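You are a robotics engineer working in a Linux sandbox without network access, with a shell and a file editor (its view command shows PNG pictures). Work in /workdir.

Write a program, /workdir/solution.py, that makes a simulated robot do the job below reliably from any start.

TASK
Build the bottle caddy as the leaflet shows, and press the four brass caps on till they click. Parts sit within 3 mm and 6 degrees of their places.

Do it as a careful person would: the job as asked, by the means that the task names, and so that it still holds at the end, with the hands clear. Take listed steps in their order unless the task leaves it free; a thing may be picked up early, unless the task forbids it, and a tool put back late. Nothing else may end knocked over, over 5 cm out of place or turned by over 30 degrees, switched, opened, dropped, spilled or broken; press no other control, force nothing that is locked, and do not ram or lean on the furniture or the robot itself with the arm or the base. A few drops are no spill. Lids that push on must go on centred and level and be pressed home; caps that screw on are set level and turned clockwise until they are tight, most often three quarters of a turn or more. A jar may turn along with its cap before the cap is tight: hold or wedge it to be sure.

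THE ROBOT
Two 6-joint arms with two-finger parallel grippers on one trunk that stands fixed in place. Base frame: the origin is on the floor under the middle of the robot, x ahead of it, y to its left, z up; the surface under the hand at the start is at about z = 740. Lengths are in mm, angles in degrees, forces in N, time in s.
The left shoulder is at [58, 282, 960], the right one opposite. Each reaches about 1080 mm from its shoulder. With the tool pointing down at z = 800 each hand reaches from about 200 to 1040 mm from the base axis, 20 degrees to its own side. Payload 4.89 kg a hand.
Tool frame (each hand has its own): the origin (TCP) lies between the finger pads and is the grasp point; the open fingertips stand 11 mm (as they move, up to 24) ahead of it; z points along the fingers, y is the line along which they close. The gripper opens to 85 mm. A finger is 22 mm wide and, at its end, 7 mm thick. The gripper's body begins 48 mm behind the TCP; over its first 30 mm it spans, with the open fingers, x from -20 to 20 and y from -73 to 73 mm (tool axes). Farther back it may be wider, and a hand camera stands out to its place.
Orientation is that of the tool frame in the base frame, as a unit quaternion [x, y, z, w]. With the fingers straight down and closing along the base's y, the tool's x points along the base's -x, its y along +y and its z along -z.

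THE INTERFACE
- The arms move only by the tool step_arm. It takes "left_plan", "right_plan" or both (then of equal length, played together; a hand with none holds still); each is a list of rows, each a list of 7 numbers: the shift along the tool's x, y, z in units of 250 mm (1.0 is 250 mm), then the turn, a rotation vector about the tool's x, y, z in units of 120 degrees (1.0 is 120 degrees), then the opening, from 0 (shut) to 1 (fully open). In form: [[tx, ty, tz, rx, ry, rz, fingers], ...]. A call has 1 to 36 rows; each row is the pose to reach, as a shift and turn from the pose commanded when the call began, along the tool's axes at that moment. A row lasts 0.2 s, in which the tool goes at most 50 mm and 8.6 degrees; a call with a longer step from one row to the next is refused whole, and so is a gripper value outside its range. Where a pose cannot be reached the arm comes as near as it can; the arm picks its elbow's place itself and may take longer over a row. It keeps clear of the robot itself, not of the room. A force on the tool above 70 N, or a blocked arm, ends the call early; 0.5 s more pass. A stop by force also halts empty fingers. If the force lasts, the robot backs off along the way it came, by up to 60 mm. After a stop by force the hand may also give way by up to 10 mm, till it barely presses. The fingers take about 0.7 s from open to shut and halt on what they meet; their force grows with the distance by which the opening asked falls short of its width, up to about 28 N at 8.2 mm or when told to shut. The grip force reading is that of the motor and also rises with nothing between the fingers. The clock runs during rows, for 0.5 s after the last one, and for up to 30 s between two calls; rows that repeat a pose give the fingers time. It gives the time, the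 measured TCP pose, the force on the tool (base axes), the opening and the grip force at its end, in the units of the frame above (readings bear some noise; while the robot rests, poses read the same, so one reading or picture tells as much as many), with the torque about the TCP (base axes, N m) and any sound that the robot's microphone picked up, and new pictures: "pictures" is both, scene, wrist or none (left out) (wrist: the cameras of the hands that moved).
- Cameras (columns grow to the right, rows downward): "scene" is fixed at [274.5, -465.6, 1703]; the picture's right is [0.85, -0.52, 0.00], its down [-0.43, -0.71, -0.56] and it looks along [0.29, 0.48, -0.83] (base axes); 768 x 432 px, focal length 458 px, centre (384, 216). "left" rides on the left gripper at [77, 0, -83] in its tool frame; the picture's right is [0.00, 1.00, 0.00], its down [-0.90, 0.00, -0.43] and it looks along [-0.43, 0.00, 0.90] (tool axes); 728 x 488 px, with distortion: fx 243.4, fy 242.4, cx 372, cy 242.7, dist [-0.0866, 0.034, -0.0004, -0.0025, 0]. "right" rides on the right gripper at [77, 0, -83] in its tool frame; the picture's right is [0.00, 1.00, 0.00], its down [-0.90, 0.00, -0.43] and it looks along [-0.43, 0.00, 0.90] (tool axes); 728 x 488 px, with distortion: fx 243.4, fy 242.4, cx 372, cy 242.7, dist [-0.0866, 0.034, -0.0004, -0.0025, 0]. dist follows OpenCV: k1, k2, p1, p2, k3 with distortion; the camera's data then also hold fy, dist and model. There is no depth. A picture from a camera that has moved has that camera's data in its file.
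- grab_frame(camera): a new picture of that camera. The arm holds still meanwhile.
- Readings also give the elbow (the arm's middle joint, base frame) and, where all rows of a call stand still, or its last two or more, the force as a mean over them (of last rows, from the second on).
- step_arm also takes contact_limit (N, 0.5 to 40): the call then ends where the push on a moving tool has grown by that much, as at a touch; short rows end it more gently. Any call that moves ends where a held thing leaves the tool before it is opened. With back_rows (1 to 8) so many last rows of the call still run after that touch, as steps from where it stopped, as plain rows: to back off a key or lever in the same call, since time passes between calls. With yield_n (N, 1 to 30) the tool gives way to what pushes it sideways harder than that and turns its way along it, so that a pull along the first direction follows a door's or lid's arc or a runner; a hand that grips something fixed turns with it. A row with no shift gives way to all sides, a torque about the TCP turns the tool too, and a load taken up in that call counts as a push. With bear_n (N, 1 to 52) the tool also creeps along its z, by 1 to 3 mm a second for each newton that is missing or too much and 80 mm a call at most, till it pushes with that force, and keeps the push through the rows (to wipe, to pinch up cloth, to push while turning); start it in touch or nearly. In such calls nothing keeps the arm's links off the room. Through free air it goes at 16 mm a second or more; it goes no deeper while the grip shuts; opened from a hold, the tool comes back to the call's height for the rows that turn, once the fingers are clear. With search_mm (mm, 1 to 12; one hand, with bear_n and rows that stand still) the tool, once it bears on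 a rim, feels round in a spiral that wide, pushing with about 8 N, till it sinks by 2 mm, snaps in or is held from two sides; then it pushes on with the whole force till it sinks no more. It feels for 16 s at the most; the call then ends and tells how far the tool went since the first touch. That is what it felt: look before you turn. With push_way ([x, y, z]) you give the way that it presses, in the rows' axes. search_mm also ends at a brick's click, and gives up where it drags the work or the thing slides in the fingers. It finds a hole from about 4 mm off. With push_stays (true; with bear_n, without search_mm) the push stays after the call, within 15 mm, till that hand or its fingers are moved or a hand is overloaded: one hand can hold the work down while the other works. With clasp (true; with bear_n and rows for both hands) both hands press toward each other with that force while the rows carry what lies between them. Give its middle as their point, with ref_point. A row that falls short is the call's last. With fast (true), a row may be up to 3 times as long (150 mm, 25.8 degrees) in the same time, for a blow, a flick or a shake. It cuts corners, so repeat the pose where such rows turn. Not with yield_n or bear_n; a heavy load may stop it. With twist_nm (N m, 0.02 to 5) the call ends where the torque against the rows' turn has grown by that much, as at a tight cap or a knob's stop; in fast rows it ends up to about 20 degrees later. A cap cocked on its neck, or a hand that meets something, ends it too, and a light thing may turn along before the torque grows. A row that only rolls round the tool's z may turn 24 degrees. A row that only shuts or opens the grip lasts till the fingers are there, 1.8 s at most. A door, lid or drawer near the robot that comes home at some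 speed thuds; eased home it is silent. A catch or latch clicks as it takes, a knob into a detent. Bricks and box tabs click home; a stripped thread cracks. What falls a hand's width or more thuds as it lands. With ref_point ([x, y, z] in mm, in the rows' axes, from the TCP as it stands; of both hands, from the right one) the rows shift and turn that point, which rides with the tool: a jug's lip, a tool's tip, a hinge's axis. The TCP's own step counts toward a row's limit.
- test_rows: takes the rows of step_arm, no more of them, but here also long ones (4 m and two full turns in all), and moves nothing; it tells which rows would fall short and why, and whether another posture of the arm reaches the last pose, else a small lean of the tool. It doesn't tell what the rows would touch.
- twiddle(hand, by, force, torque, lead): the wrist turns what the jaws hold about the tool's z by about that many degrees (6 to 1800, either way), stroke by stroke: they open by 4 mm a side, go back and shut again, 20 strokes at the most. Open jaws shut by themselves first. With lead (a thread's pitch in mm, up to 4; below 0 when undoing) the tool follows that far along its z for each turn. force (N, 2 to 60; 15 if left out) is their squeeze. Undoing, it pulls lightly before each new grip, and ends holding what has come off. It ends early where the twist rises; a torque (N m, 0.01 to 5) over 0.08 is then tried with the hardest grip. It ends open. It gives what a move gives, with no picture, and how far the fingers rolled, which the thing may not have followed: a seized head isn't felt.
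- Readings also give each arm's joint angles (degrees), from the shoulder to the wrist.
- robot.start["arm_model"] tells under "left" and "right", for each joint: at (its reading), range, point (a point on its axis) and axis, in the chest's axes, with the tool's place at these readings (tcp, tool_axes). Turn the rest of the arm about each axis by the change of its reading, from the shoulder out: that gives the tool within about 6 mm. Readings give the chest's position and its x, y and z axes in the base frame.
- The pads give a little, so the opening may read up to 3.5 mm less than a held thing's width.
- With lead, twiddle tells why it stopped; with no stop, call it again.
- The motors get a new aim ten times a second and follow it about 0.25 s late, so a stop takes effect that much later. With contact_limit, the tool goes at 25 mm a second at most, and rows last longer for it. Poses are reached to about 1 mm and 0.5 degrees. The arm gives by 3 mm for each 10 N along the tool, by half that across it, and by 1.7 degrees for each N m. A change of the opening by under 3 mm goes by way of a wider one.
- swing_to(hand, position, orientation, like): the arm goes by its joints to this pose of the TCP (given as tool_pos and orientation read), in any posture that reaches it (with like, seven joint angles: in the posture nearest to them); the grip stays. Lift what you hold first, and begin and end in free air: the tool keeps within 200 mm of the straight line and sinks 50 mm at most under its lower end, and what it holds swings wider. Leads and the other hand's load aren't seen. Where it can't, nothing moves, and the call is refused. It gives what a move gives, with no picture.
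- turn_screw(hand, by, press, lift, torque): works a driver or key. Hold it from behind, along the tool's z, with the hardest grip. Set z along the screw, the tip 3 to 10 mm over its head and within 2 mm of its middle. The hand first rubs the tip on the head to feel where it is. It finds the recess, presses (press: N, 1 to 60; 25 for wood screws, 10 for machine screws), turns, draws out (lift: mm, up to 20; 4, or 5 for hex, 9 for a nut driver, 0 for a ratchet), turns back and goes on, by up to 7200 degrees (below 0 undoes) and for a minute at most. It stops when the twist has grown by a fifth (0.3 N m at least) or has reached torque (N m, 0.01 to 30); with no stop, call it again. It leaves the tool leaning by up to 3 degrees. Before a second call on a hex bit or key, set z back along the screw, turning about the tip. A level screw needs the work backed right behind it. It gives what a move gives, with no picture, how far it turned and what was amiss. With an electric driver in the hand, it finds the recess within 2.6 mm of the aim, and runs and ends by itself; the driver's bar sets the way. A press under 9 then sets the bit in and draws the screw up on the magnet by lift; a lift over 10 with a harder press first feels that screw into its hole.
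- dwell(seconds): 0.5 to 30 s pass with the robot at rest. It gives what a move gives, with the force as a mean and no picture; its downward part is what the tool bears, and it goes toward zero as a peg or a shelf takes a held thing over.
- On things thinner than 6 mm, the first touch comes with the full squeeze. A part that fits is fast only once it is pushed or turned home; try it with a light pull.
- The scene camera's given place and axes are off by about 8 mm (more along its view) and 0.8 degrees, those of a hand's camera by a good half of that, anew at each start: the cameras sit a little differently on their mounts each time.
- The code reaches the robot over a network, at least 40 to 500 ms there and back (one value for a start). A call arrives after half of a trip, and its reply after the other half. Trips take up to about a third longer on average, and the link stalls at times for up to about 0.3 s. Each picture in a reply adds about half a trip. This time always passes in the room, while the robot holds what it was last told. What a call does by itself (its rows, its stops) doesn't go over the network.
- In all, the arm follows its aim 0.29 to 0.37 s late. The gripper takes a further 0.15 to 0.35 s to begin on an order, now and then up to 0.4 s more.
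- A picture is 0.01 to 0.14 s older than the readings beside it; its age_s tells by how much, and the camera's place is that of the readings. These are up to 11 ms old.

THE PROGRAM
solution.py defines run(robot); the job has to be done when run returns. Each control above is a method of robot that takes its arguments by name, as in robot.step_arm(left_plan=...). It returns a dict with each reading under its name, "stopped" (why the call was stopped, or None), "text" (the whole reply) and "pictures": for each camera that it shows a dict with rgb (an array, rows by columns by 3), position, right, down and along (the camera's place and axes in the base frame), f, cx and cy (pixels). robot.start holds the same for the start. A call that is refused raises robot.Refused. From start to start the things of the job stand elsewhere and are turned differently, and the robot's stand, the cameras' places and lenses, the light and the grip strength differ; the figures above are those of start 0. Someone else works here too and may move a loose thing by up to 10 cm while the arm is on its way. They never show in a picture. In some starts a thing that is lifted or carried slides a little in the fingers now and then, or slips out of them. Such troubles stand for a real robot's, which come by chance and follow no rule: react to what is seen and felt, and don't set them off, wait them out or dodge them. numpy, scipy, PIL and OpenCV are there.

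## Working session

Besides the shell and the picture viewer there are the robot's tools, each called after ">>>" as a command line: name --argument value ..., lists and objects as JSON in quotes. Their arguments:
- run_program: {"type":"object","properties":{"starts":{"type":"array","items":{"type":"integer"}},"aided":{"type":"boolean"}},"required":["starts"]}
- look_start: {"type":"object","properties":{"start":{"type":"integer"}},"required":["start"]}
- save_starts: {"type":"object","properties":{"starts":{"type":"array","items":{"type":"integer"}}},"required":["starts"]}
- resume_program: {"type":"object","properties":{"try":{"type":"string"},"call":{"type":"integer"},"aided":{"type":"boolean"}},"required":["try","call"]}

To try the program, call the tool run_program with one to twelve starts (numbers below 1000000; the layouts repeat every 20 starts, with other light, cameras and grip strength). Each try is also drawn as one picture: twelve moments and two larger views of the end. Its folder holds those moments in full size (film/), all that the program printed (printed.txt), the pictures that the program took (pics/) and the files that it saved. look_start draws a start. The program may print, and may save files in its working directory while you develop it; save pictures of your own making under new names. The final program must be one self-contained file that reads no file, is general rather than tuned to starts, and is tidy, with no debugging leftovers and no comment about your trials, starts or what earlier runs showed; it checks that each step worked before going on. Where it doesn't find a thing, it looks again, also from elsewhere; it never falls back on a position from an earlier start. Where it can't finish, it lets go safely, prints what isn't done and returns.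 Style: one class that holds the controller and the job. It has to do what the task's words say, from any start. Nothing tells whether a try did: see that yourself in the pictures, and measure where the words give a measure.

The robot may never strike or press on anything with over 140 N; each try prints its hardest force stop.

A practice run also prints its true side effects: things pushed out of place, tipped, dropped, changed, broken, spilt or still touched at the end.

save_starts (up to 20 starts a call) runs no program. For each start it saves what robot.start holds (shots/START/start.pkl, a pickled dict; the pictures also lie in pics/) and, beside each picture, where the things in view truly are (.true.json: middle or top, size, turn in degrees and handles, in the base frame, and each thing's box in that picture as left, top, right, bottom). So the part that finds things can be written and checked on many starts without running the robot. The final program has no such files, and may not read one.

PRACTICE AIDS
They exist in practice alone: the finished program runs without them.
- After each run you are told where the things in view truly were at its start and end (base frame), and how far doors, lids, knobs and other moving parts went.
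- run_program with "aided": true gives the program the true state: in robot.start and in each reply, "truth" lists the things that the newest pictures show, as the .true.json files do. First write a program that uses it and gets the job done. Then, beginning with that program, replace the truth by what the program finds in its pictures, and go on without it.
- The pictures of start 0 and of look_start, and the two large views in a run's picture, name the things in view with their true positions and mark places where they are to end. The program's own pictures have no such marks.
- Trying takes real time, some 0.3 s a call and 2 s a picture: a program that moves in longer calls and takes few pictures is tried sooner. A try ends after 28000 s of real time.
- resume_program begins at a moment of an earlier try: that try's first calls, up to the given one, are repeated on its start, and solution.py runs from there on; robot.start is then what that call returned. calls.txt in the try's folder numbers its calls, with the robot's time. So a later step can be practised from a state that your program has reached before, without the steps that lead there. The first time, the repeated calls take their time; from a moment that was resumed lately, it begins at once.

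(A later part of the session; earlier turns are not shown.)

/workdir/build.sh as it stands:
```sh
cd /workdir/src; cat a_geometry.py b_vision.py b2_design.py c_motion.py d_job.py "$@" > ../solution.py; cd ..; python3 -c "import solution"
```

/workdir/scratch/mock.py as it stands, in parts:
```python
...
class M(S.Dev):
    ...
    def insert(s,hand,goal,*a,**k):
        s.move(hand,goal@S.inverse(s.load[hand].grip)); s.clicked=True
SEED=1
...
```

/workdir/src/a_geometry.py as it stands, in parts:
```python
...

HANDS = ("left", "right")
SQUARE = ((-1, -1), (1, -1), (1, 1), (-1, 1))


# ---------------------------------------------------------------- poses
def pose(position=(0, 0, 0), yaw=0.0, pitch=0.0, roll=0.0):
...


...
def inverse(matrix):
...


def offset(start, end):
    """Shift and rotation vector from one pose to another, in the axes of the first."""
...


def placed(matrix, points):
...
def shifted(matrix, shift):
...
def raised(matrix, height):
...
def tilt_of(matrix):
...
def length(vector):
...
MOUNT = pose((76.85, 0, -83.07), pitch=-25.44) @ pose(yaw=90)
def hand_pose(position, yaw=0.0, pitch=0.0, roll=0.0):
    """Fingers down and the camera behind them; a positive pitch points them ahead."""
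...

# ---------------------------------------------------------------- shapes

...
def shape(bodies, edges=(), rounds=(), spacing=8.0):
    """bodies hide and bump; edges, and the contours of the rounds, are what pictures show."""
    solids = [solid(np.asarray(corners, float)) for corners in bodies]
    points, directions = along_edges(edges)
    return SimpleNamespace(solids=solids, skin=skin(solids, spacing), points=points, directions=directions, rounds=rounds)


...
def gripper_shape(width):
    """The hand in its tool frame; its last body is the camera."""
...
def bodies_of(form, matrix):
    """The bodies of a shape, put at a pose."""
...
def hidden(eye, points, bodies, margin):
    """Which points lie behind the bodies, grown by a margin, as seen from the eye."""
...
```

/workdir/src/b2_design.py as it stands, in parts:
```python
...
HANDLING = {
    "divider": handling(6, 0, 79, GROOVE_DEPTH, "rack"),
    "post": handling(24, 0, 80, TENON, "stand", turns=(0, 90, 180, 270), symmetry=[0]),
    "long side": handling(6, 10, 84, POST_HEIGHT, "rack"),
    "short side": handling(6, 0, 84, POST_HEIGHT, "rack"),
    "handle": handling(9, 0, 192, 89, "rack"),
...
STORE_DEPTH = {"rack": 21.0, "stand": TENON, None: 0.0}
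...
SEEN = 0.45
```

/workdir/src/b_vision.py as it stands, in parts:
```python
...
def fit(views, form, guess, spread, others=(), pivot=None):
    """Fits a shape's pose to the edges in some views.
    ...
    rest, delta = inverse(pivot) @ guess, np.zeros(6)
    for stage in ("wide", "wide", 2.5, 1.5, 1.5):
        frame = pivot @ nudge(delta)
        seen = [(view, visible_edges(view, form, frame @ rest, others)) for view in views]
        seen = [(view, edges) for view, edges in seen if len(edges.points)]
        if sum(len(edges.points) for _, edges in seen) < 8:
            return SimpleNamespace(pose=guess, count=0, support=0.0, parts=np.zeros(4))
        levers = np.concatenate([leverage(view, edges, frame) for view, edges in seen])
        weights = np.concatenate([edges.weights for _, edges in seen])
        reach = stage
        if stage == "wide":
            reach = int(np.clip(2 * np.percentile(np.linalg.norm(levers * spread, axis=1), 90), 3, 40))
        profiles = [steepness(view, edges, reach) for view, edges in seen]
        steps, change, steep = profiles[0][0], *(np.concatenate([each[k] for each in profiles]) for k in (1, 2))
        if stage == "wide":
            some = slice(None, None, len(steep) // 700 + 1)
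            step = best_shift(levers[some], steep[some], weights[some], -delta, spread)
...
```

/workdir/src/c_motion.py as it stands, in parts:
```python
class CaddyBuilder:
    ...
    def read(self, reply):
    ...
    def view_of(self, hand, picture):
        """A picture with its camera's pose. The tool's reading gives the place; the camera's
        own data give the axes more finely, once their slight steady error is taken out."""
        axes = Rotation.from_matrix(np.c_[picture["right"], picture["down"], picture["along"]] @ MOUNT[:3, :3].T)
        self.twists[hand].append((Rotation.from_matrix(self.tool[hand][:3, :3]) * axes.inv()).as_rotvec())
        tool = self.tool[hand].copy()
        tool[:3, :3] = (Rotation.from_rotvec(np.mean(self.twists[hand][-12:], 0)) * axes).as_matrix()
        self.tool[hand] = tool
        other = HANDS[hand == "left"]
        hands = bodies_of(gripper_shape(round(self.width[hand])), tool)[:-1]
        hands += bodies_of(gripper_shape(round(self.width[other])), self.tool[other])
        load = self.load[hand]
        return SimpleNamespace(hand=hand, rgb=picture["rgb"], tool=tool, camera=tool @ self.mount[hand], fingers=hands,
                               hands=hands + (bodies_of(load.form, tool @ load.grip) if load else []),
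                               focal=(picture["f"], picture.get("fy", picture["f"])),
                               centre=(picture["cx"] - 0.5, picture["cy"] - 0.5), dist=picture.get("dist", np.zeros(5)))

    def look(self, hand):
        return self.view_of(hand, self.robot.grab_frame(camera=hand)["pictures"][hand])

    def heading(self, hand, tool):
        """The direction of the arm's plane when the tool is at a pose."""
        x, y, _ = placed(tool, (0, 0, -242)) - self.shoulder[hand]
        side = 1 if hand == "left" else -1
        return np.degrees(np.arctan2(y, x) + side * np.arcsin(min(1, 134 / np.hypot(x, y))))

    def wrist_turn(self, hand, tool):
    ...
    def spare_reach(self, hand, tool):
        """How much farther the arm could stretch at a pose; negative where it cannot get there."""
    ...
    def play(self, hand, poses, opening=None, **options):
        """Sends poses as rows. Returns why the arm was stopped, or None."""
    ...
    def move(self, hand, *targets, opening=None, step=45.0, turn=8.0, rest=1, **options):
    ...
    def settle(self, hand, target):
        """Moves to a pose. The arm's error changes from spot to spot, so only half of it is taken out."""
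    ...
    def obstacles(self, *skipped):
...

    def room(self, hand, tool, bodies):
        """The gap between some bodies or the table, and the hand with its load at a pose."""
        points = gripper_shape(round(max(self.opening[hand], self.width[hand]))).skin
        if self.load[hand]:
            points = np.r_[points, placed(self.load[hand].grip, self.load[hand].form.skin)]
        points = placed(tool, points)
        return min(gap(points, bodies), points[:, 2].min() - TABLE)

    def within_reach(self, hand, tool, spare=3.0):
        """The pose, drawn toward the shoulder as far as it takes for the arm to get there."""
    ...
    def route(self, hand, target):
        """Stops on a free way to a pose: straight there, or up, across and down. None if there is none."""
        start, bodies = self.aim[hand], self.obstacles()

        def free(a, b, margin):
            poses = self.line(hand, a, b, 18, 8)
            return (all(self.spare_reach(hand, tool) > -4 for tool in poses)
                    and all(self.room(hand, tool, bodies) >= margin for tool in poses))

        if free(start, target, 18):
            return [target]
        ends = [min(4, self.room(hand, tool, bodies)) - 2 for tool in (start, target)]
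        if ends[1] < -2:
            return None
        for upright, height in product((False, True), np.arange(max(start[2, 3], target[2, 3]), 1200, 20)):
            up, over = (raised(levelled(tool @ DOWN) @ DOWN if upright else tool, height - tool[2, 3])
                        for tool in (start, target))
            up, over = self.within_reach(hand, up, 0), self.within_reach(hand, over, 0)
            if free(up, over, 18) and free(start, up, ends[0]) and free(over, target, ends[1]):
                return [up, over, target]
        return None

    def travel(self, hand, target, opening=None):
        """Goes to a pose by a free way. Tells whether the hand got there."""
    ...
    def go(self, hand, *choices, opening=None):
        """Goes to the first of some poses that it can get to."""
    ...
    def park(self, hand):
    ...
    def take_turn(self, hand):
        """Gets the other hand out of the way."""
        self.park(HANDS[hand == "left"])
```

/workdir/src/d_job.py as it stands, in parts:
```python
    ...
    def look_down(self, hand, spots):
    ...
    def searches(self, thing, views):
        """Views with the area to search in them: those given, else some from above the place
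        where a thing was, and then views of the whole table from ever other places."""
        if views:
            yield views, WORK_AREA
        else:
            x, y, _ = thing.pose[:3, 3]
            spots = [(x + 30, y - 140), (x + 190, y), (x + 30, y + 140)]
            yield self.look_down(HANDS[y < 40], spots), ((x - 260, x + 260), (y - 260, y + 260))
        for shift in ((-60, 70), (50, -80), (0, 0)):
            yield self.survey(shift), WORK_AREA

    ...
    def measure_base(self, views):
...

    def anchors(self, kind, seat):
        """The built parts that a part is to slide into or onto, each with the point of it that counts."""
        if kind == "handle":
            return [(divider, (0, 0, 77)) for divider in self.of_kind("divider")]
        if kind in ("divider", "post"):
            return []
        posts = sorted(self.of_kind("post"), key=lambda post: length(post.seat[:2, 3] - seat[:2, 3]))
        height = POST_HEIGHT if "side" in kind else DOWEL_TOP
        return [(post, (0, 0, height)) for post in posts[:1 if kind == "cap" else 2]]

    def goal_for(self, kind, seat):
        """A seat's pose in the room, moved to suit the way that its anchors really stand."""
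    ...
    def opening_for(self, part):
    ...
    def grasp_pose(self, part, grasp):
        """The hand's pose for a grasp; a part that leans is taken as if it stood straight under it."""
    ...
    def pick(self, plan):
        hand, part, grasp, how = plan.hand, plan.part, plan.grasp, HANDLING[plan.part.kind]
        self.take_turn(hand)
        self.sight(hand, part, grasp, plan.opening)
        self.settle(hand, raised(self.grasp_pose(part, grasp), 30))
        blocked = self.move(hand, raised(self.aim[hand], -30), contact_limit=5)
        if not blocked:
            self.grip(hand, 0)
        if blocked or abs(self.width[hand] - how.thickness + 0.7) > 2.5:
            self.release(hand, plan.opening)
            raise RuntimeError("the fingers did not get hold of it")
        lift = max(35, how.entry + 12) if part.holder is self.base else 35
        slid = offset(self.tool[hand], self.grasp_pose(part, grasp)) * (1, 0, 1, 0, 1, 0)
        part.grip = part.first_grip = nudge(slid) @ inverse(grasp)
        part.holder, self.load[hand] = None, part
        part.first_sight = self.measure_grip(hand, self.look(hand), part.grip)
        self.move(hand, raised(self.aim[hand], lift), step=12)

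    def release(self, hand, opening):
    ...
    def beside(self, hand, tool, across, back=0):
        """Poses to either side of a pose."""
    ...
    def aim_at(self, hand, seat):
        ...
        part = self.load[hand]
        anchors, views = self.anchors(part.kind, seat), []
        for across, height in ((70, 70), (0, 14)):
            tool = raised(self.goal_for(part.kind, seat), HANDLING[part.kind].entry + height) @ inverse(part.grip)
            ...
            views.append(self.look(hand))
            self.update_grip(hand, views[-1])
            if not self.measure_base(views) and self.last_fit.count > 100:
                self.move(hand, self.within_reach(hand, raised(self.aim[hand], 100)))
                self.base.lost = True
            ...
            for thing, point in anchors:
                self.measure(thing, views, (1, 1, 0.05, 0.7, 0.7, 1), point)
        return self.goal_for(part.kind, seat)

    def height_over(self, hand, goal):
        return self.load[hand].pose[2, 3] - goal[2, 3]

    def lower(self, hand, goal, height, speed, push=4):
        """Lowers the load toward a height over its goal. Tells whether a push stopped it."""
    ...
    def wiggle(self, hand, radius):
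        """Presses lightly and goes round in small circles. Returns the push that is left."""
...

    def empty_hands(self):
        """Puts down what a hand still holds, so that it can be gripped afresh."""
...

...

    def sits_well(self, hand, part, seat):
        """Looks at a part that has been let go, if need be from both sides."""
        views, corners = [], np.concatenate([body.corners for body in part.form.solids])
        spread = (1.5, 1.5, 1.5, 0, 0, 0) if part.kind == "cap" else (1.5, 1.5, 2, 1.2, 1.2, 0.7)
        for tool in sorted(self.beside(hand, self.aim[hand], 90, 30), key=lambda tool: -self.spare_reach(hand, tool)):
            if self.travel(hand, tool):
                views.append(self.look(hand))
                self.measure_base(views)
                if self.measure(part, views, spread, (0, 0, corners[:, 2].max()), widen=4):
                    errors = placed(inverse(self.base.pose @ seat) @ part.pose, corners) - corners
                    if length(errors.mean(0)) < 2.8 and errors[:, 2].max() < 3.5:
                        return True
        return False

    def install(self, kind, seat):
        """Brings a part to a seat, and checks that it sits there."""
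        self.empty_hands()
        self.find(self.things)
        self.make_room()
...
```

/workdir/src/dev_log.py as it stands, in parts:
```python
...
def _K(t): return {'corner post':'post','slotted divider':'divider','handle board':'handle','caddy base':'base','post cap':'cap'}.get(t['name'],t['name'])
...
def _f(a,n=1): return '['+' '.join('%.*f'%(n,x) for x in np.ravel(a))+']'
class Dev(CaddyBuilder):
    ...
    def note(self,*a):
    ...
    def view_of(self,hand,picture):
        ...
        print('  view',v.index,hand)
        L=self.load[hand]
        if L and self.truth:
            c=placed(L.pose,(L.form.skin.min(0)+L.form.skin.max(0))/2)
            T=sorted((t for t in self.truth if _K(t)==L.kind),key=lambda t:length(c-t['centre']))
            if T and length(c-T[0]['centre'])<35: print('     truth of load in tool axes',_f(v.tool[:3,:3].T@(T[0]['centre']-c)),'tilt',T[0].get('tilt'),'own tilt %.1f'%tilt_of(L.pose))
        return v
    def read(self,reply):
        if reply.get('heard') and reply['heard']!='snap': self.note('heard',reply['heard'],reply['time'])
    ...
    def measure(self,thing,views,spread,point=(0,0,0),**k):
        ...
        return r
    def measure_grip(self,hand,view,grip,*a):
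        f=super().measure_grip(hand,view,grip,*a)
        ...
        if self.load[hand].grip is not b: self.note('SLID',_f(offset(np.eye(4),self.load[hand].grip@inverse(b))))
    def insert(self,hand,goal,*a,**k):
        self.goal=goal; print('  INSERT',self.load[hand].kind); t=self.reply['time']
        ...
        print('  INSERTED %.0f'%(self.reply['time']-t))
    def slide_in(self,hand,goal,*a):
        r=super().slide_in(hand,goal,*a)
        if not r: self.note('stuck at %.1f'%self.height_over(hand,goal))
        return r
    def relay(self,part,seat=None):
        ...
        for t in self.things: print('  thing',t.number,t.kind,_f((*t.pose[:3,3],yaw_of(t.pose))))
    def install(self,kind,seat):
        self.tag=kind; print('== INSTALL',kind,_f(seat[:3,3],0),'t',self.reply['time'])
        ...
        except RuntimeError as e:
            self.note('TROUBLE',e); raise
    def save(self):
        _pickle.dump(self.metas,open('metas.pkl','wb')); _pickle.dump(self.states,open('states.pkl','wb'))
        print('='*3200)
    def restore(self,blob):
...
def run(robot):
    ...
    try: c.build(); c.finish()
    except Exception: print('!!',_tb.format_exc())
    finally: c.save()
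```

```bash
cd /workdir; cp -r src scratch/src_v2; python3 - <<'E'
p='src/a_geometry.py'; s=open(p).read()
s=s.replace('''# ---------------------------------------------------------------- shapes''','''def looking_at(point, azimuth, distance, rise):
    """The hand's pose for a view of a point from a side and from above, clear of the fingers."""
    tool = hand_pose((0, 0, 0), azimuth + 180, np.degrees(np.arctan2(distance, rise)) - 20)
    eye = point + placed(pose(yaw=azimuth), (distance, 0, rise))
    return shifted(tool, eye - (tool @ MOUNT)[:3, 3])


# ---------------------------------------------------------------- shapes''')
s=s.replace('''    return SimpleNamespace(solids=solids, skin=skin(solids, spacing), points=points, directions=directions, rounds=rounds)''',
'''    return SimpleNamespace(solids=solids, corners=np.concatenate([body.corners for body in solids]),
                           skin=skin(solids, spacing), points=points, directions=directions, rounds=rounds)''')
open(p,'w').write(s)

p='src/b_vision.py'; s=open(p).read()
s=s.replace("weights = np.concatenate([edges.weights for _, edges in seen])","weights = np.concatenate([edges.weights * view.weight for view, edges in seen])")
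open(p,'w').write(s)

p='src/c_motion.py'; s=open(p).read()
i=s.index("        other = HANDS[hand == \"left\"]\n        hands = "); j=s.index("    def look(self")
s=s[:i]+'''        fingers = bodies_of(gripper_shape(round(self.width[hand])), tool)[:-1] + self.hand_bodies(OTHER[hand])
        loads = [body for part in self.load.values() if part for body in bodies_of(part.form, part.pose)]
        return SimpleNamespace(hand=hand, rgb=picture["rgb"], tool=tool, camera=tool @ self.mount[hand], weight=1.0,
                               fingers=fingers, hands=fingers + loads,
                               focal=(picture["f"], picture.get("fy", picture["f"])),
                               centre=(picture["cx"] - 0.5, picture["cy"] - 0.5), dist=picture.get("dist", np.zeros(5)))

'''+s[j:]
s=s.replace('''    def room(self''','''    def hand_bodies(self, hand):
        return bodies_of(gripper_shape(round(self.width[hand])), self.tool[hand])

    def surroundings(self, hand):
        """All that a hand has to keep clear of."""
        load = self.load[OTHER[hand]]
        return self.obstacles() + self.hand_bodies(OTHER[hand]) + (bodies_of(load.form, load.pose) if load else [])

    def room(self''')
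s=s.replace("start, bodies = self.aim[hand], self.obstacles()","start, bodies = self.aim[hand], self.surroundings(hand)")
s=s.replace('self.park(HANDS[hand == "left"])','self.park(OTHER[hand])')
open(p,'w').write(s)
p='src/a_geometry.py'; s=open(p).read()
s=s.replace('HANDS = ("left", "right")\n','HANDS = ("left", "right")\nOTHER = {"left": "right", "right": "left"}\nSIDE = {"left": 1, "right": -1}\n')
open(p,'w').write(s)
p='src/c_motion.py'; s=open(p).read()
s=s.replace('''        side = 1 if hand == "left" else -1
        return np.degrees(np.arctan2(y, x) + side *''','''        return np.degrees(np.arctan2(y, x) + SIDE[hand] *''')
open(p,'w').write(s)

p='src/d_job.py'; s=open(p).read()
s=s.replace('HANDS[y < 40]','"left" if y > 40 else "right"')
s=s.replace('''        side = 1 if hand == "left" else -1
        centre = self.base.pose[:3, 3]
''','''        side, centre = SIDE[hand], self.base.pose[:3, 3]
''')
i=s.index("    def measure_grip("); j=s.index("    def anchors(")
s=s[:i]+'''    def post_watcher(self, hand, goal):
        """Brings the free hand to where its camera sees best how the other one's load goes to a goal."""
        part, watcher, choices = self.load[hand], OTHER[hand], []
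        some = part.form.skin[::len(part.form.skin) // 60 + 1]
        points = np.r_[placed(part.pose, some), placed(goal, some)]
        bodies = self.obstacles() + self.hand_bodies(hand)
        for azimuth, rise in product(range(30, 151, 20), (120, 220)):
            tool = looking_at(points.mean(0), SIDE[watcher] * azimuth, 300, rise)
            if self.spare_reach(watcher, tool) > 10 and self.room(watcher, tool, self.surroundings(watcher)) > 30:
                eye = (tool @ MOUNT)[:3, 3]
                facing = abs(self.tool[hand][:3, 1] @ (eye - points.mean(0))) / length(eye - points.mean(0))
                choices.append(((0.3 + facing) * (1 - hidden(eye, points, bodies, -1).mean()), tool))
        return any(self.travel(watcher, tool, 85) for _, tool in sorted(choices, key=lambda choice: -choice[0])[:4])

    def measure_grip(self, views, part, tool, widen):
        """Where a part sits between the pads; they leave it three ways to slide."""
        bare = [SimpleNamespace(**{**vars(view), "hands": view.fingers}) for view in views]
        spread = np.array([2.0 * widen, 0.2, 2.0 * widen, 0.2, 2.0 * widen, 0.2])
        return fit(bare, part.form, tool @ part.grip, spread, self.obstacles(), tool)

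    def update_grip(self, hand, own_view=None):
        """Follows the load if it has slid. The hand's own camera sees it edge on, and counts for little."""
        part, views = self.load[hand], [own_view or self.look(hand), self.look(OTHER[hand])]
        views[0] = SimpleNamespace(**{**vars(views[0]), "weight": 0.03})
        found = self.measure_grip(views, part, self.tool[hand], 1)
        if found.support < 0.8:
            wider = self.measure_grip(views, part, self.tool[hand], 4)
            found = wider if wider.support > found.support + 0.1 else found
        grip = inverse(self.tool[hand]) @ found.pose
        change = offset(np.eye(4), grip @ inverse(part.grip))
        if found.support > SEEN and max(abs(change[0]) / 1.0, abs(change[2]) / 1.5, abs(change[4]) / 0.8) > 1:
            part.grip, part.pose = grip, found.pose

'''+s[j:]
s=s.replace("slid = offset(self.tool[hand], self.grasp_pose(part, grasp))","slid = offset(self.tool[hand], part.pose @ grasp)")
s=s.replace("part.grip = part.first_grip = nudge","part.grip = nudge")
s=s.replace("        part.first_sight = self.measure_grip(hand, self.look(hand), part.grip)\n","")
s=s.replace('''            self.update_grip(hand, views[-1])
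            if not self.measure_base''','''            if not self.measure_base''')
s=s.replace('''0.7, 0.7, 1), point)
        return self.goal_for(part.kind, seat)
''','''0.7, 0.7, 1), point)
        goal = self.goal_for(part.kind, seat)
        self.post_watcher(hand, goal)
        self.update_grip(hand, views[-1])
        return goal
''')
s=s.replace("for across, height in ((70, 70), (0, 14)):","for across, height in ((70, 70), (0, 22)):")
i=s.index("    def slide_in("); j=s.index("    def empty_hands(")
s=s[:i]+'''    def rock_in(self, hand, goal, aside):
        """Sets a short rail between the long ones, one end after the other, each drawn clear of its shoulder."""
        stops = [shifted(goal @ pose((along, 0, height), pitch=pitch), 3 * np.asarray(aside)) @ inverse(self.load[hand].grip)
                 for along, height, pitch in ((-2.5, 12, 2.2), (-2.5, 7.5, 2.2), (2.5, 7.5, 2.2), (2.5, 3.5, 0))]
        if not self.move(hand, *stops, step=1.2, turn=0.7, contact_limit=8):
            self.move(hand, raised(goal, 3) @ inverse(self.load[hand].grip), step=2)

    def slide_in(self, hand, goal, entry, aside):
        """Lowers the load until it rests at its goal, or on a rim that wiggling does not clear. Once
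        it is in its guides it is kept a little aside, away from the parts that it has to pass."""
        self.play(hand, [self.aim[hand]] * 3)
        free = self.force[hand][2]
        for _ in range(7):
            if not self.lower(hand, goal, entry - 5, 6):
                if length(aside) and self.load[hand].kind == "short rail":
                    self.rock_in(hand, goal, aside)
                elif length(aside):
                    self.move(hand, shifted(self.aim[hand], aside))
                aside = (0, 0, 0)
                if not self.lower(hand, goal, 3, 15):
                    self.lower(hand, goal, -6, 6)
            if self.clicked or self.height_over(hand, goal) < 1.5:
                return
            if all(self.wiggle(hand, radius) - free > 1.5 or self.clicked for radius in (0, 1.5, 2.8)):
                return

    def misfit(self, part, goal):
        """How far a part is from a goal at its middle, and how far too high at its highest corner."""
        errors = placed(inverse(goal) @ part.pose, part.form.corners) - part.form.corners
        return length(errors.mean(0)), errors[:, 2].max()

    def insert(self, hand, goal, entry, aside=(0, 0, 0), click=False):
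        """Brings the load down to its goal; where it meets a rim, it is lifted and tried a little aside."""
        part, height = self.load[hand], entry
        self.clicked = False
        for along, across in ((0, 0), (0, 0), (0, 1.2), (0, -1.2), (1.5, 0), (-1.5, 0)):
            self.settle(hand, raised(goal @ pose((along, across, 0)), height + 3) @ inverse(part.grip))
            self.slide_in(hand, goal, height, aside)
            for push in (7, 10) if click else ():
                if not self.clicked and self.height_over(hand, goal) < 5:
                    self.lower(hand, goal, -8, 4, push)
            if not self.clicked:
                self.update_grip(hand)
            rise = self.misfit(part, goal)[1]
            if self.clicked if click else rise < 3:
                return
            height = entry if click or rise > entry - 12 else rise + 2
            self.move(hand, raised(self.aim[hand], max(4, height + 6 - self.height_over(hand, goal))))
        self.move(hand, raised(self.aim[hand], entry + 12 - self.height_over(hand, goal)), step=10)
        raise RuntimeError("it did not go in")

    def put_down(self, hand, place):
        part = self.load[hand]
        store = HANDLING[part.kind].store
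        self.go(hand, raised(place, STORE_DEPTH[store] + 22) @ inverse(part.grip))
        self.post_watcher(hand, place)
        self.update_grip(hand)
        self.insert(hand, place, STORE_DEPTH[store])
        self.release(hand, self.opening_for(part))
        part.pose, part.holder = place, self.furniture.get(store)

'''+s[j:]
i=s.index("    def sits_well("); j=s.index("    def install(")
s=s[:i]+'''    def sits_well(self, hand, part, seat):
        """Looks at a part that has been let go: with the watching hand, and if need be from two more sides."""
        spread = (1.5, 1.5, 1.5, 0, 0, 0) if part.kind == "cap" else (1.5, 1.0, 2, 1.2, 1.2, 0.7)
        views = [self.look(OTHER[hand])]
        for tool in [None] + self.beside(hand, self.aim[hand], 90, 30):
            if tool is not None:
                self.take_turn(hand)
                if not self.travel(hand, tool):
                    continue
                views.append(self.look(hand))
            self.measure_base(views)
            if self.measure(part, views, spread, (0, 0, part.form.corners[:, 2].max()), widen=4):
                distance, rise = self.misfit(part, self.base.pose @ seat)
                if distance < 2.8 and rise < 3.3:
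                    return True
        return False

'''+s[j:]
open(p,'w').write(s)

p='src/dev_log.py'; s=open(p).read()
i=s.index("    def measure_grip("); j=s.index("    def insert(")
s=s[:i]+'''    def measure_grip(self,views,part,tool,widen):
        f=super().measure_grip(views,part,tool,widen)
        print('  grip d',_f(offset(np.eye(4),inverse(tool)@f.pose@inverse(part.grip))),'n %d sup %.2f'%(f.count,f.support),_f(f.parts,2))
        return f
    def update_grip(self,hand,*a):
        b=self.load[hand].grip; super().update_grip(hand,*a)
        if self.load[hand].grip is not b: self.note('slid',_f(offset(np.eye(4),self.load[hand].grip@inverse(b))[[0,2,4]]))
        self.check_truth(hand,'after update')
    def check_truth(self,hand,tag=''):
        L=self.load[hand]
        if L and self.truth:
            c=placed(L.pose,(L.form.skin.min(0)+L.form.skin.max(0))/2)
            T=sorted((t for t in self.truth if _K(t)==L.kind),key=lambda t:length(c-t['centre']))
            if T and length(c-T[0]['centre'])<35: print('     truth of load in tool axes',_f(self.tool[hand][:3,:3].T@(T[0]['centre']-c)),'tilt',T[0].get('tilt'),'own tilt %.1f'%tilt_of(L.pose),tag)
    def post_watcher(self,hand,goal):
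        r=super().post_watcher(hand,goal)
        if not r: self.note('no watcher')
        return r
    def record_drop(self,part):
        self.tag='drop'; self.note('DROPPED',part.kind,'last at',_f(part.pose[:3,3]))
        self.read(self.robot.dwell(seconds=2)); x,y,_=part.pose[:3,3]
        for h in HANDS: self.move(h,self.within_reach(h,raised(self.aim[h],60)))
        for h in HANDS:
            self.look_down(h,[(x+30,y-120),(x+180,y),(x+30,y+120)]); self.take_turn(h)
            for az in (70,130):
                if self.travel(h,self.within_reach(h,looking_at(np.array([x,y,770.]),SIDE[h]*az,220,300))): self.look(h)
            for t in self.truth or ():
                if _K(t)==part.kind: self.note('truth',t['centre'],t['yaw'],t['tilt'],t['foot_top_z'])
'''+s[j:]
i=s.index("        L=self.load[hand]\n        if L and self.truth:\n            c=placed"); j=s.index("        return v\n")
s=s[:i]+"        self.check_truth(hand)\n"+s[j:]
s=s.replace('''        r=super().slide_in(hand,goal,*a)
        if not r: self.note('stuck at %.1f'%self.height_over(hand,goal))
        return r''','''        super().slide_in(hand,goal,*a)
        if self.height_over(hand,goal)>3 and not self.clicked: self.note('stuck at %.1f'%self.height_over(hand,goal))''')
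s=s.replace('''            self.note('TROUBLE',e); raise''','''            self.note('TROUBLE',e)
            if 'slipped' in str(e):
                self.record_drop([t for t in self.things if t.lost][0]); raise KeyError('drop')
            raise''')
s=s.replace("    except Exception: print('!!',_tb.format_exc())","    except KeyError as e: print('!! end',e,'' if 'drop' in str(e) else _tb.format_exc())\n    except Exception: print('!!',_tb.format_exc())")
open(p,'w').write(s)
E
sed -i "s/s.move(hand,goal@S.inverse(s.load\[hand\].grip)); s.clicked=True/s.move(hand,goal@S.inverse(s.load[hand].grip)); s.clicked=True/" scratch/mock.py
sh build.sh dev_log.py; sh scratch/mockall.sh 260 | sed "s/'long side relay long side',*//"
```

```text
0 11s cpu sim 736 144 The cadd 0 []
1 17s cpu sim 763 148 The cadd 1 ['divider relay cap early', ]
2 13s cpu sim 740 144 The cadd 1 []
3 16s cpu sim 737 144 The cadd 1 []
4 13s cpu sim 764 144 The cadd 1 []
5 13s cpu sim 740 144 The cadd 1 []
6 25s cpu sim 774 148 The cadd 1 ['divider relay cap early', ]
7 20s cpu sim 764 148 The cadd 1 ['divider relay cap early', ]
8 15s cpu sim 729 143 The cadd 4 []
9 16s cpu sim 806 152 The cadd 1 ['divider relay short rail early', 'divider relay cap early', 'divider relay short rail early', 'post relay short rail early', 'post relay short rail early', ]
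10 17s cpu sim 759 147 The cadd 6 ['divider relay cap early', ]
11 14s cpu sim 735 144 The cadd 1 []
12 15s cpu sim 753 143 The cadd 4 []
13 14s cpu sim 772 147 The cadd 6 ['divider relay short rail early', ]
14 22s cpu sim 784 152 The cadd 0 ['divider relay cap early', 'divider relay cap early', ]
15 16s cpu sim 739 144 The cadd 0 []
16 18s cpu sim 762 148 The cadd 0 ['divider relay cap early', ]
17 13s cpu sim 734 144 The cadd 1 []
18 16s cpu sim 737 144 The cadd 0 []
19 14s cpu sim 764 148 The cadd 1 ['divider relay cap early', ]
```

```bash
cd /workdir && ls && wc -l src/*.py && cat build.sh && nproc && free -g && ls runs
```

```text
build.sh
pics
runs
scratch
shots
solution.py
src
start0
  329 src/a_geometry.py
   58 src/b2_design.py
  279 src/b_vision.py
  241 src/c_motion.py
  500 src/d_job.py
  130 src/dev_log.py
    6 src/z_run.py
 1543 total
cd /workdir/src; cat a_geometry.py b_vision.py b2_design.py c_motion.py d_job.py "$@" > ../solution.py; cd ..; python3 -c "import solution"
2
               total        used        free      shared  buff/cache   available
Mem:               3           0           3           0           0           3
Swap:              0           0           0
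002_start0
003_start0
004_start0
005_start0
005_start13
005_start4
006_start0
006_start15
006_start2
006_start4
007_start2
008_start0
009_start21
009_start29
009_start33
009_start38
```

```bash
cd /workdir && cat src/a_geometry.py src/b2_design.py
```

```text
"""Builds the bottle caddy of the leaflet with two arms.

Every part has a known shape. It is found by fitting that shape's edges to the
pictures of the hand cameras, which are first calibrated on the caddy's base.
Poses are 4 x 4 matrices; lengths are in mm, angles in degrees, forces in N.
"""
from functools import lru_cache
from itertools import islice, product
from types import SimpleNamespace

import cv2
import numpy as np
from scipy.ndimage import gaussian_filter1d
from scipy.spatial import ConvexHull, cKDTree
from scipy.spatial.transform import Rotation

HANDS = ("left", "right")
OTHER = {"left": "right", "right": "left"}
SIDE = {"left": 1, "right": -1}
SQUARE = ((-1, -1), (1, -1), (1, 1), (-1, 1))


# ---------------------------------------------------------------- poses

def pose(position=(0, 0, 0), yaw=0.0, pitch=0.0, roll=0.0):
    matrix = np.eye(4)
    matrix[:3, :3] = Rotation.from_euler("ZYX", [yaw, pitch, roll], degrees=True).as_matrix()
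    matrix[:3, 3] = position
    return matrix


def nudge(delta):
    """The pose given by a shift and a rotation vector."""
    matrix = np.eye(4)
    matrix[:3, :3] = Rotation.from_rotvec(delta[3:6], degrees=True).as_matrix()
    matrix[:3, 3] = delta[:3]
    return matrix


def inverse(matrix):
    return np.linalg.inv(matrix)


def offset(start, end):
    """Shift and rotation vector from one pose to another, in the axes of the first."""
    step = inverse(start) @ end
    return np.r_[step[:3, 3], Rotation.from_matrix(step[:3, :3]).as_rotvec(degrees=True)]


def placed(matrix, points):
    return np.asarray(points, float) @ matrix[:3, :3].T + matrix[:3, 3]


def shifted(matrix, shift):
    return pose(shift) @ matrix


def raised(matrix, height):
    return pose((0, 0, height)) @ matrix


def yaw_of(matrix):
    """The turn about the vertical that is left once the tilt is taken out."""
    return np.degrees(np.arctan2(matrix[1, 0] - matrix[0, 1], matrix[0, 0] + matrix[1, 1]))


def tilt_of(matrix):
    return np.degrees(np.arccos(np.clip(matrix[2, 2], -1, 1)))


def wrapped(angle):
    return (angle + 180) % 360 - 180


def levelled(matrix):
    return pose(matrix[:3, 3], yaw_of(matrix))


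def length(vector):
    return float(np.linalg.norm(vector))


DOWN = np.diag([-1.0, 1.0, -1.0, 1.0])
MOUNT = pose((76.85, 0, -83.07), pitch=-25.44) @ pose(yaw=90)


def hand_pose(position, yaw=0.0, pitch=0.0, roll=0.0):
    """Fingers down and the camera behind them; a positive pitch points them ahead."""
    return pose(position, yaw, -pitch, roll) @ DOWN


def looking_at(point, azimuth, distance, rise):
    """The hand's pose for a view of a point from a side and from above, clear of the fingers."""
    tool = hand_pose((0, 0, 0), azimuth + 180, np.degrees(np.arctan2(distance, rise)) - 20)
    eye = point + placed(pose(yaw=azimuth), (distance, 0, rise))
    return shifted(tool, eye - (tool @ MOUNT)[:3, 3])


# ---------------------------------------------------------------- shapes

def box(x, y, z):
    """Corners of a box; each side is a half width or a (from, to) pair."""
    return np.array(list(product(*[s if np.ndim(s) else (-s, s) for s in (x, y, z)])), float)


def slab(outline, half):
    """Corners of an (x, z) outline that is given a thickness along y."""
    return np.array([(x, y, z) for x, z in outline for y in (-half, half)], float)


def lathe(profile, count=48):
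    """Points of a (radius, z) profile that is turned about z."""
    angles = np.linspace(0, 2 * np.pi, count, endpoint=False)
    return np.array([(r * np.cos(a), r * np.sin(a), z) for r, z in profile for a in angles])


def loop(points):
    points = np.asarray(points, float)
    return list(zip(points, np.roll(points, -1, 0)))


def rectangle(x, y, half_x, half_y, z):
    return loop([(x + i * half_x, y + j * half_y, z) for i, j in SQUARE])


def prism(points, shift):
    """Edges of a flat outline that is swept along a shift."""
    points = np.asarray(points, float)
    return loop(points) + loop(points + shift) + [(p, p + shift) for p in points]


def board(outline, half):
    return prism([(x, -half, z) for x, z in outline], (0, 2 * half, 0))


def mirrored(half_outline):
    return half_outline + [(-x, z) for x, z in reversed(half_outline)]


def solid(corners):
    """A convex body, as its corners and the planes of its faces."""
    hull = ConvexHull(corners)
    return SimpleNamespace(corners=corners[hull.vertices], planes=np.unique(hull.equations.round(4), axis=0),
                           triangles=corners[hull.simplices])


def skin(solids, spacing):
    """Points that cover the surface of some bodies."""
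    points = []
    for a, b, c in np.concatenate([body.triangles for body in solids]):
        n = int(max(length(b - a), length(c - a), length(c - b)) / spacing) + 1
        i, j = np.nonzero(np.add.outer(np.arange(n + 1), np.arange(n + 1)) <= n)
        points.append(a + np.outer(i, b - a) / n + np.outer(j, c - a) / n)
    points = np.concatenate(points)
    first = np.unique(np.round(points / (0.6 * spacing)), axis=0, return_index=True)[1]
    return np.concatenate([points[first]] + [body.corners for body in solids])


def along_edges(edges, spacing=3.0, inset=1.5):
    """Points on edges, clear of their ends, and the edges' directions there."""
    points, directions = [np.zeros((0, 3))], [np.zeros((0, 3))]
    for a, b in edges:
        size = length(b - a)
        count = int((size - 2 * inset) / spacing) + 1
        steps = np.linspace(inset, size - inset, count) / size if count > 1 else [0.5]
        points.append(a + np.outer(steps, b - a))
        directions.append(np.tile((b - a) / size, (len(steps), 1)))
    return np.concatenate(points), np.concatenate(directions)


def shape(bodies, edges=(), rounds=(), spacing=8.0):
    """bodies hide and bump; edges, and the contours of the rounds, are what pictures show."""
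    solids = [solid(np.asarray(corners, float)) for corners in bodies]
    points, directions = along_edges(edges)
    return SimpleNamespace(solids=solids, corners=np.concatenate([body.corners for body in solids]),
                           skin=skin(solids, spacing), points=points, directions=directions, rounds=rounds)


# The origin of the base is the middle of its top, that of a post the middle of its
# shoulder, with the grooves toward +x and +y, and that of the rest the middle of the foot.
BASE_HEIGHT, POST_HEIGHT, DOWEL_TOP, TENON, RAIL_HEIGHT = 20.0, 90.0, 116.0, 13.0, 16.0
POST_X, POST_Y, DIVIDER_X, GROOVE_DEPTH = 117.0, 80.0, 38.0, 6.5
CAP_RADIUS, CAP_HEIGHT = 10.0, 18.5


def block_shape(half_x, half_y, height):
    corners = [(i * half_x, j * half_y, 0) for i, j in SQUARE]
    return shape([box(half_x, half_y, (0, height))], prism(corners, (0, 0, height)))


def base_shape():
    edges = prism([(i * 133.6, j * 96.6, 0) for i, j in SQUARE], (0, 0, -BASE_HEIGHT))
    for side in (-1, 1):
        edges += rectangle(side * DIVIDER_X, 0, 3.8, 76.9, 0)
        edges += rectangle(side * POST_X, POST_Y, 6.8, 6.8, 0) + rectangle(side * POST_X, -POST_Y, 6.8, 6.8, 0)
    return shape([box(133.6, 96.6, (-BASE_HEIGHT, 0))], edges)


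def post_shape():
    section = [(-12, -12), (12, -12), (12, -3.6), (6, -3.6), (6, 3.6), (12, 3.6), (12, 12),
               (3.6, 12), (3.6, 6), (-3.6, 6), (-3.6, 12), (-12, 12)]
    edges = prism([(x, y, 0) for x, y in section], (0, 0, POST_HEIGHT))
    edges += [(np.array([x, y, 0.0]), np.array([x, y, 2 - TENON])) for x in (-6, 6) for y in (-6, 6)]
    edges += rectangle(0, 0, 4, 4, -TENON)
    dowel = [(4, POST_HEIGHT), (4, DOWEL_TOP - 1.5), (2.8, DOWEL_TOP)]
    tenon = np.r_[box(6, 6, (2 - TENON, 0)), box(4, 4, (-TENON, 0))]
    return shape([box(12, 12, (0, POST_HEIGHT)), lathe(dowel, 8), tenon], edges, [lathe(dowel)])


def panel_shape(half, height, notch=()):
    return shape([box(half, 3, (0, height))], board(mirrored([(half, 0), (half, height), *notch]), 3))


def handle_shape():
    upper = [(101, 89), (63, 188), (52, 200)]
    outline = mirrored([(34.5, 0), (34.5, 35), (41.5, 35), (41.5, 0), (113, 0), (113, 89), *upper])
    hole = mirrored([(38, 151), (43, 156), (43, 172), (38, 177)])
    return shape([box(113, 4.5, (0, 89)), slab(mirrored(upper), 4.5)], board(outline, 4.5) + board(hole, 4.5))


def rail_shape(span, lap_below):
    """A rail whose ends are half as high as its middle, with a hole in each."""
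    low, high = (0, 8) if lap_below else (8, 16)
    side = ([(span + 12, 0), (span + 12, 8), (span - 12.5, 8), (span - 12.5, 16)] if lap_below else
            [(span - 12.5, 0), (span - 12.5, 8), (span + 12, 8), (span + 12, 16)])
    edges = board(mirrored(side), 12)
    for x, z in product((-span, span), (low, high)):
        edges += loop(lathe([(4.6, z)], 16) + (x, 0, 0))
    return shape([box(span - 12.5, 12, (0, 16)), box(span + 12, 12, (low, high))], edges)


def cap_shape():
    dome = [(CAP_RADIUS * np.cos(a), CAP_HEIGHT - 8 + 8 * np.sin(a)) for a in np.linspace(0, 1.45, 7)]
    profile = [(CAP_RADIUS, 0)] + dome
    return shape([lathe(profile[:2] + profile[4::3], 10)], rounds=[lathe(profile)])


def leaflet_shape():
    """A sheet that leans back on a prop, from its foot toward +x."""
    sheet = [(0, -210, 0), (0, 210, 0), (148.5, 210, 257), (148.5, -210, 257)]
    return shape([slab([(0, 0), (148.5, 257), (200, 0)], 210)], loop(sheet))


SHAPES = {
    "base": base_shape(),
    "divider": panel_shape(76, 77, [(5, 77), (5, 41)]),
    "post": post_shape(),
    "long side": panel_shape(110, 89),
    "short side": panel_shape(73, 89),
    "handle": handle_shape(),
    "long rail": rail_shape(POST_X, True),
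    "short rail": rail_shape(POST_Y, False),
    "cap": cap_shape(),
    "rack": block_shape(131, 50, 31),
    "stand": block_shape(115, 18, 20),
    "leaflet": leaflet_shape(),
    "finished caddy": shape([box(130, 93, (0, DOWEL_TOP + 10)), box(113, 5, (0, 200))]),
}


def finger_tip(width):
    """How far the fingertips stand ahead of the TCP at an opening."""
    return np.sqrt(57.15 ** 2 - (width / 2 - 5) ** 2) - 33


@lru_cache(maxsize=None)
def gripper_shape(width):
    """The hand in its tool frame; its last body is the camera."""
    inner, tip = width / 2, finger_tip(width)
    elbow = (61 + 12 * (width / 85) ** 2, -64 - 14 * width / 85)
    bodies = [box(16, 24, (-97, -48)), lathe([(39, -95), (39, -170), (46, -172), (46, -290)], 12),
              box((-56, -28), 20, (-126, -80))]
    for side in (-1, 1):
        link = [(14, inner, tip - 38), (14, inner + 14, tip - 38), (14, inner + 27, tip - 45),
                (14, *elbow), (14, elbow[0], elbow[1] - 12), (20, inner + 3, tip - 62), (20, 7, -88), (20, 30, -100)]
        bodies.append(np.r_[box(11, (inner, inner + 7), (tip - 38, tip)),
                            box(11, (inner, inner + 13), (tip - 38, tip - 6))] * (1, side, 1))
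        bodies.append([(i * x, side * y, z) for x, y, z in link for i in (-1, 1)])
    bodies.append(slab([(38, -128), (70, -88), (90, -68), (104, -68), (120, -150), (38, -150)], 21))
    return shape(bodies, spacing=6.0)


def bodies_of(form, matrix):
    """The bodies of a shape, put at a pose."""
    back = inverse(matrix)
    return [SimpleNamespace(corners=placed(matrix, body.corners), planes=body.planes @ back) for body in form.solids]


def compound(pieces):
    """One shape out of several, each at a pose."""
    return SimpleNamespace(solids=[body for form, matrix in pieces for body in bodies_of(form, matrix)],
                           points=np.concatenate([placed(matrix, form.points) for form, matrix in pieces]),
                           directions=np.concatenate([form.directions @ matrix[:3, :3].T for form, matrix in pieces]),
                           rounds=[placed(matrix, cloud) for form, matrix in pieces for cloud in form.rounds])


def gap(points, bodies, most=40.0):
    """The least distance from points to bodies, negative inside; no more than most."""
    low, high = points.min(0) - most, points.max(0) + most
    least = most
    for body in bodies:
        start, end = body.corners.min(0), body.corners.max(0)
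        if (start < high).all() and (end > low).all():
            near = points[((points > start - most) & (points < end + most)).all(1)]
            if len(near):
                by_planes = (near @ body.planes[:, :3].T + body.planes[:, 3]).max(1)
                by_bounds = np.linalg.norm(np.maximum(0, np.maximum(start - near, near - end)), axis=1)
                least = min(least, np.where(by_bounds > 0, np.maximum(by_planes, by_bounds), by_planes).min())
    return least


def encloses(body, points):
    return (points @ body.planes[:, :3].T + body.planes[:, 3]).max() < 0


def hidden(eye, points, bodies, margin):
    """Which points lie behind the bodies, grown by a margin, as seen from the eye."""
    covered = np.zeros(len(points), bool)
    rays = points - eye
    for body in bodies:
        room = margin - (body.planes[:, :3] @ eye + body.planes[:, 3])
        rate = rays @ body.planes[:, :3].T
        rate[np.abs(rate) < 1e-9] = 1e-9
        share = room / rate
        enter = np.where(rate < 0, share, 0).max(1)
        leave = np.where(rate > 0, share, 1).min(1)
        covered |= np.maximum(enter, 0) < np.minimum(leave, 1)
    return covered



# ---------------------------------------------------------------- the leaflet's design

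TABLE = 740.0
CORNERS = [(i * POST_X, j * POST_Y) for i, j in SQUARE]

# How the kit is packed.
BOARDS = ("divider", "divider", "short side", "short side", "long side", "long side", "handle")
STOCK = {"rack": [(kind, pose((37 * (k - 3), 0, 10), 90)) for k, kind in enumerate(BOARDS)],
         "stand": [("post", pose((60 * k - 90, 0, 20))) for k in range(4)]}

# The steps in their order, and where on the base the parts of each go.
SEATS = {
    "divider": [pose((side * DIVIDER_X, 0, -GROOVE_DEPTH), 90) for side in (-1, 1)],
    "post": [pose((x, y, 0), 90 * k) for k, (x, y) in enumerate(CORNERS)],
    "long side": [pose((0, side * POST_Y, 0)) for side in (-1, 1)],
    "short side": [pose((side * POST_X, 0, 0), 90) for side in (-1, 1)],
    "handle": [pose()],
    "long rail": [pose((0, side * POST_Y, POST_HEIGHT)) for side in (-1, 1)],
    "short rail": [pose((side * POST_X, 0, POST_HEIGHT), 90) for side in (-1, 1)],
    "cap": [pose((x, y, POST_HEIGHT + RAIL_HEIGHT)) for x, y in CORNERS],
}


def handling(thickness, place, height, entry, store=None, turns=(0, 180), symmetry=(0, 180)):
    """How a kind of part is held and fitted. place lies along the part, from its middle toward the
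    camera; entry is the height over its seat at which it meets its hole, groove or pin. It can be
    gripped and stored in each of the turns, and fits its seat in each turn of its symmetry."""
    grasps = [pose(yaw=turn) @ hand_pose((-place, 0, height)) for turn in turns]
    return SimpleNamespace(thickness=thickness, grasps=grasps, entry=entry, store=store, turns=turns, symmetry=symmetry)


AROUND = tuple(range(0, 360, 30))
HANDLING = {
    "divider": handling(6, 0, 79, GROOVE_DEPTH, "rack"),
    "post": handling(24, 0, 80, TENON, "stand", turns=(0, 90, 180, 270), symmetry=[0]),
    "long side": handling(6, 10, 84, POST_HEIGHT, "rack"),
    "short side": handling(6, 0, 84, POST_HEIGHT, "rack"),
    "handle": handling(9, 0, 192, 89, "rack"),
    "long rail": handling(24, 15, 26.5, DOWEL_TOP - POST_HEIGHT),
    "short rail": handling(24, 32, 26.5, DOWEL_TOP - POST_HEIGHT - 8),
    "cap": handling(20, 0, 26.5, DOWEL_TOP - POST_HEIGHT - RAIL_HEIGHT, turns=AROUND, symmetry=AROUND),
}
STORE_DEPTH = {"rack": 21.0, "stand": TENON, None: 0.0}
# Grasps that only serve to get a part out of a tight spot.
SPARE_GRASPS = {
    "long side": [pose(yaw=turn) @ hand_pose((-100 * end, 0, 84), pitch=45 * end) for turn in (0, 180) for end in (-1, 1)],
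    "long rail": [hand_pose((place, 0, 26.5), turn) for turn in (0, 180) for place in (-90, -55, 55, 90)],
    "short rail": [hand_pose((place, 0, 26.5), turn) for turn in (0, 180) for place in (-58, 0, 58)],
    "cap": [hand_pose((0, 0, 5.5), turn, -20) @ pose((0, 0, -24)) for turn in AROUND],
}

PARKED = {"left": hand_pose((420, 520, 1050)), "right": hand_pose((420, -520, 1050))}
SURVEY = {"left": [(520, 130), (720, 340), (560, 640), (450, 400)],
          "right": [(720, -380), (720, -90), (440, -90), (440, -380)]}
WORK_AREA = ((250, 1050), (-620, 660))
SEEN = 0.45
```

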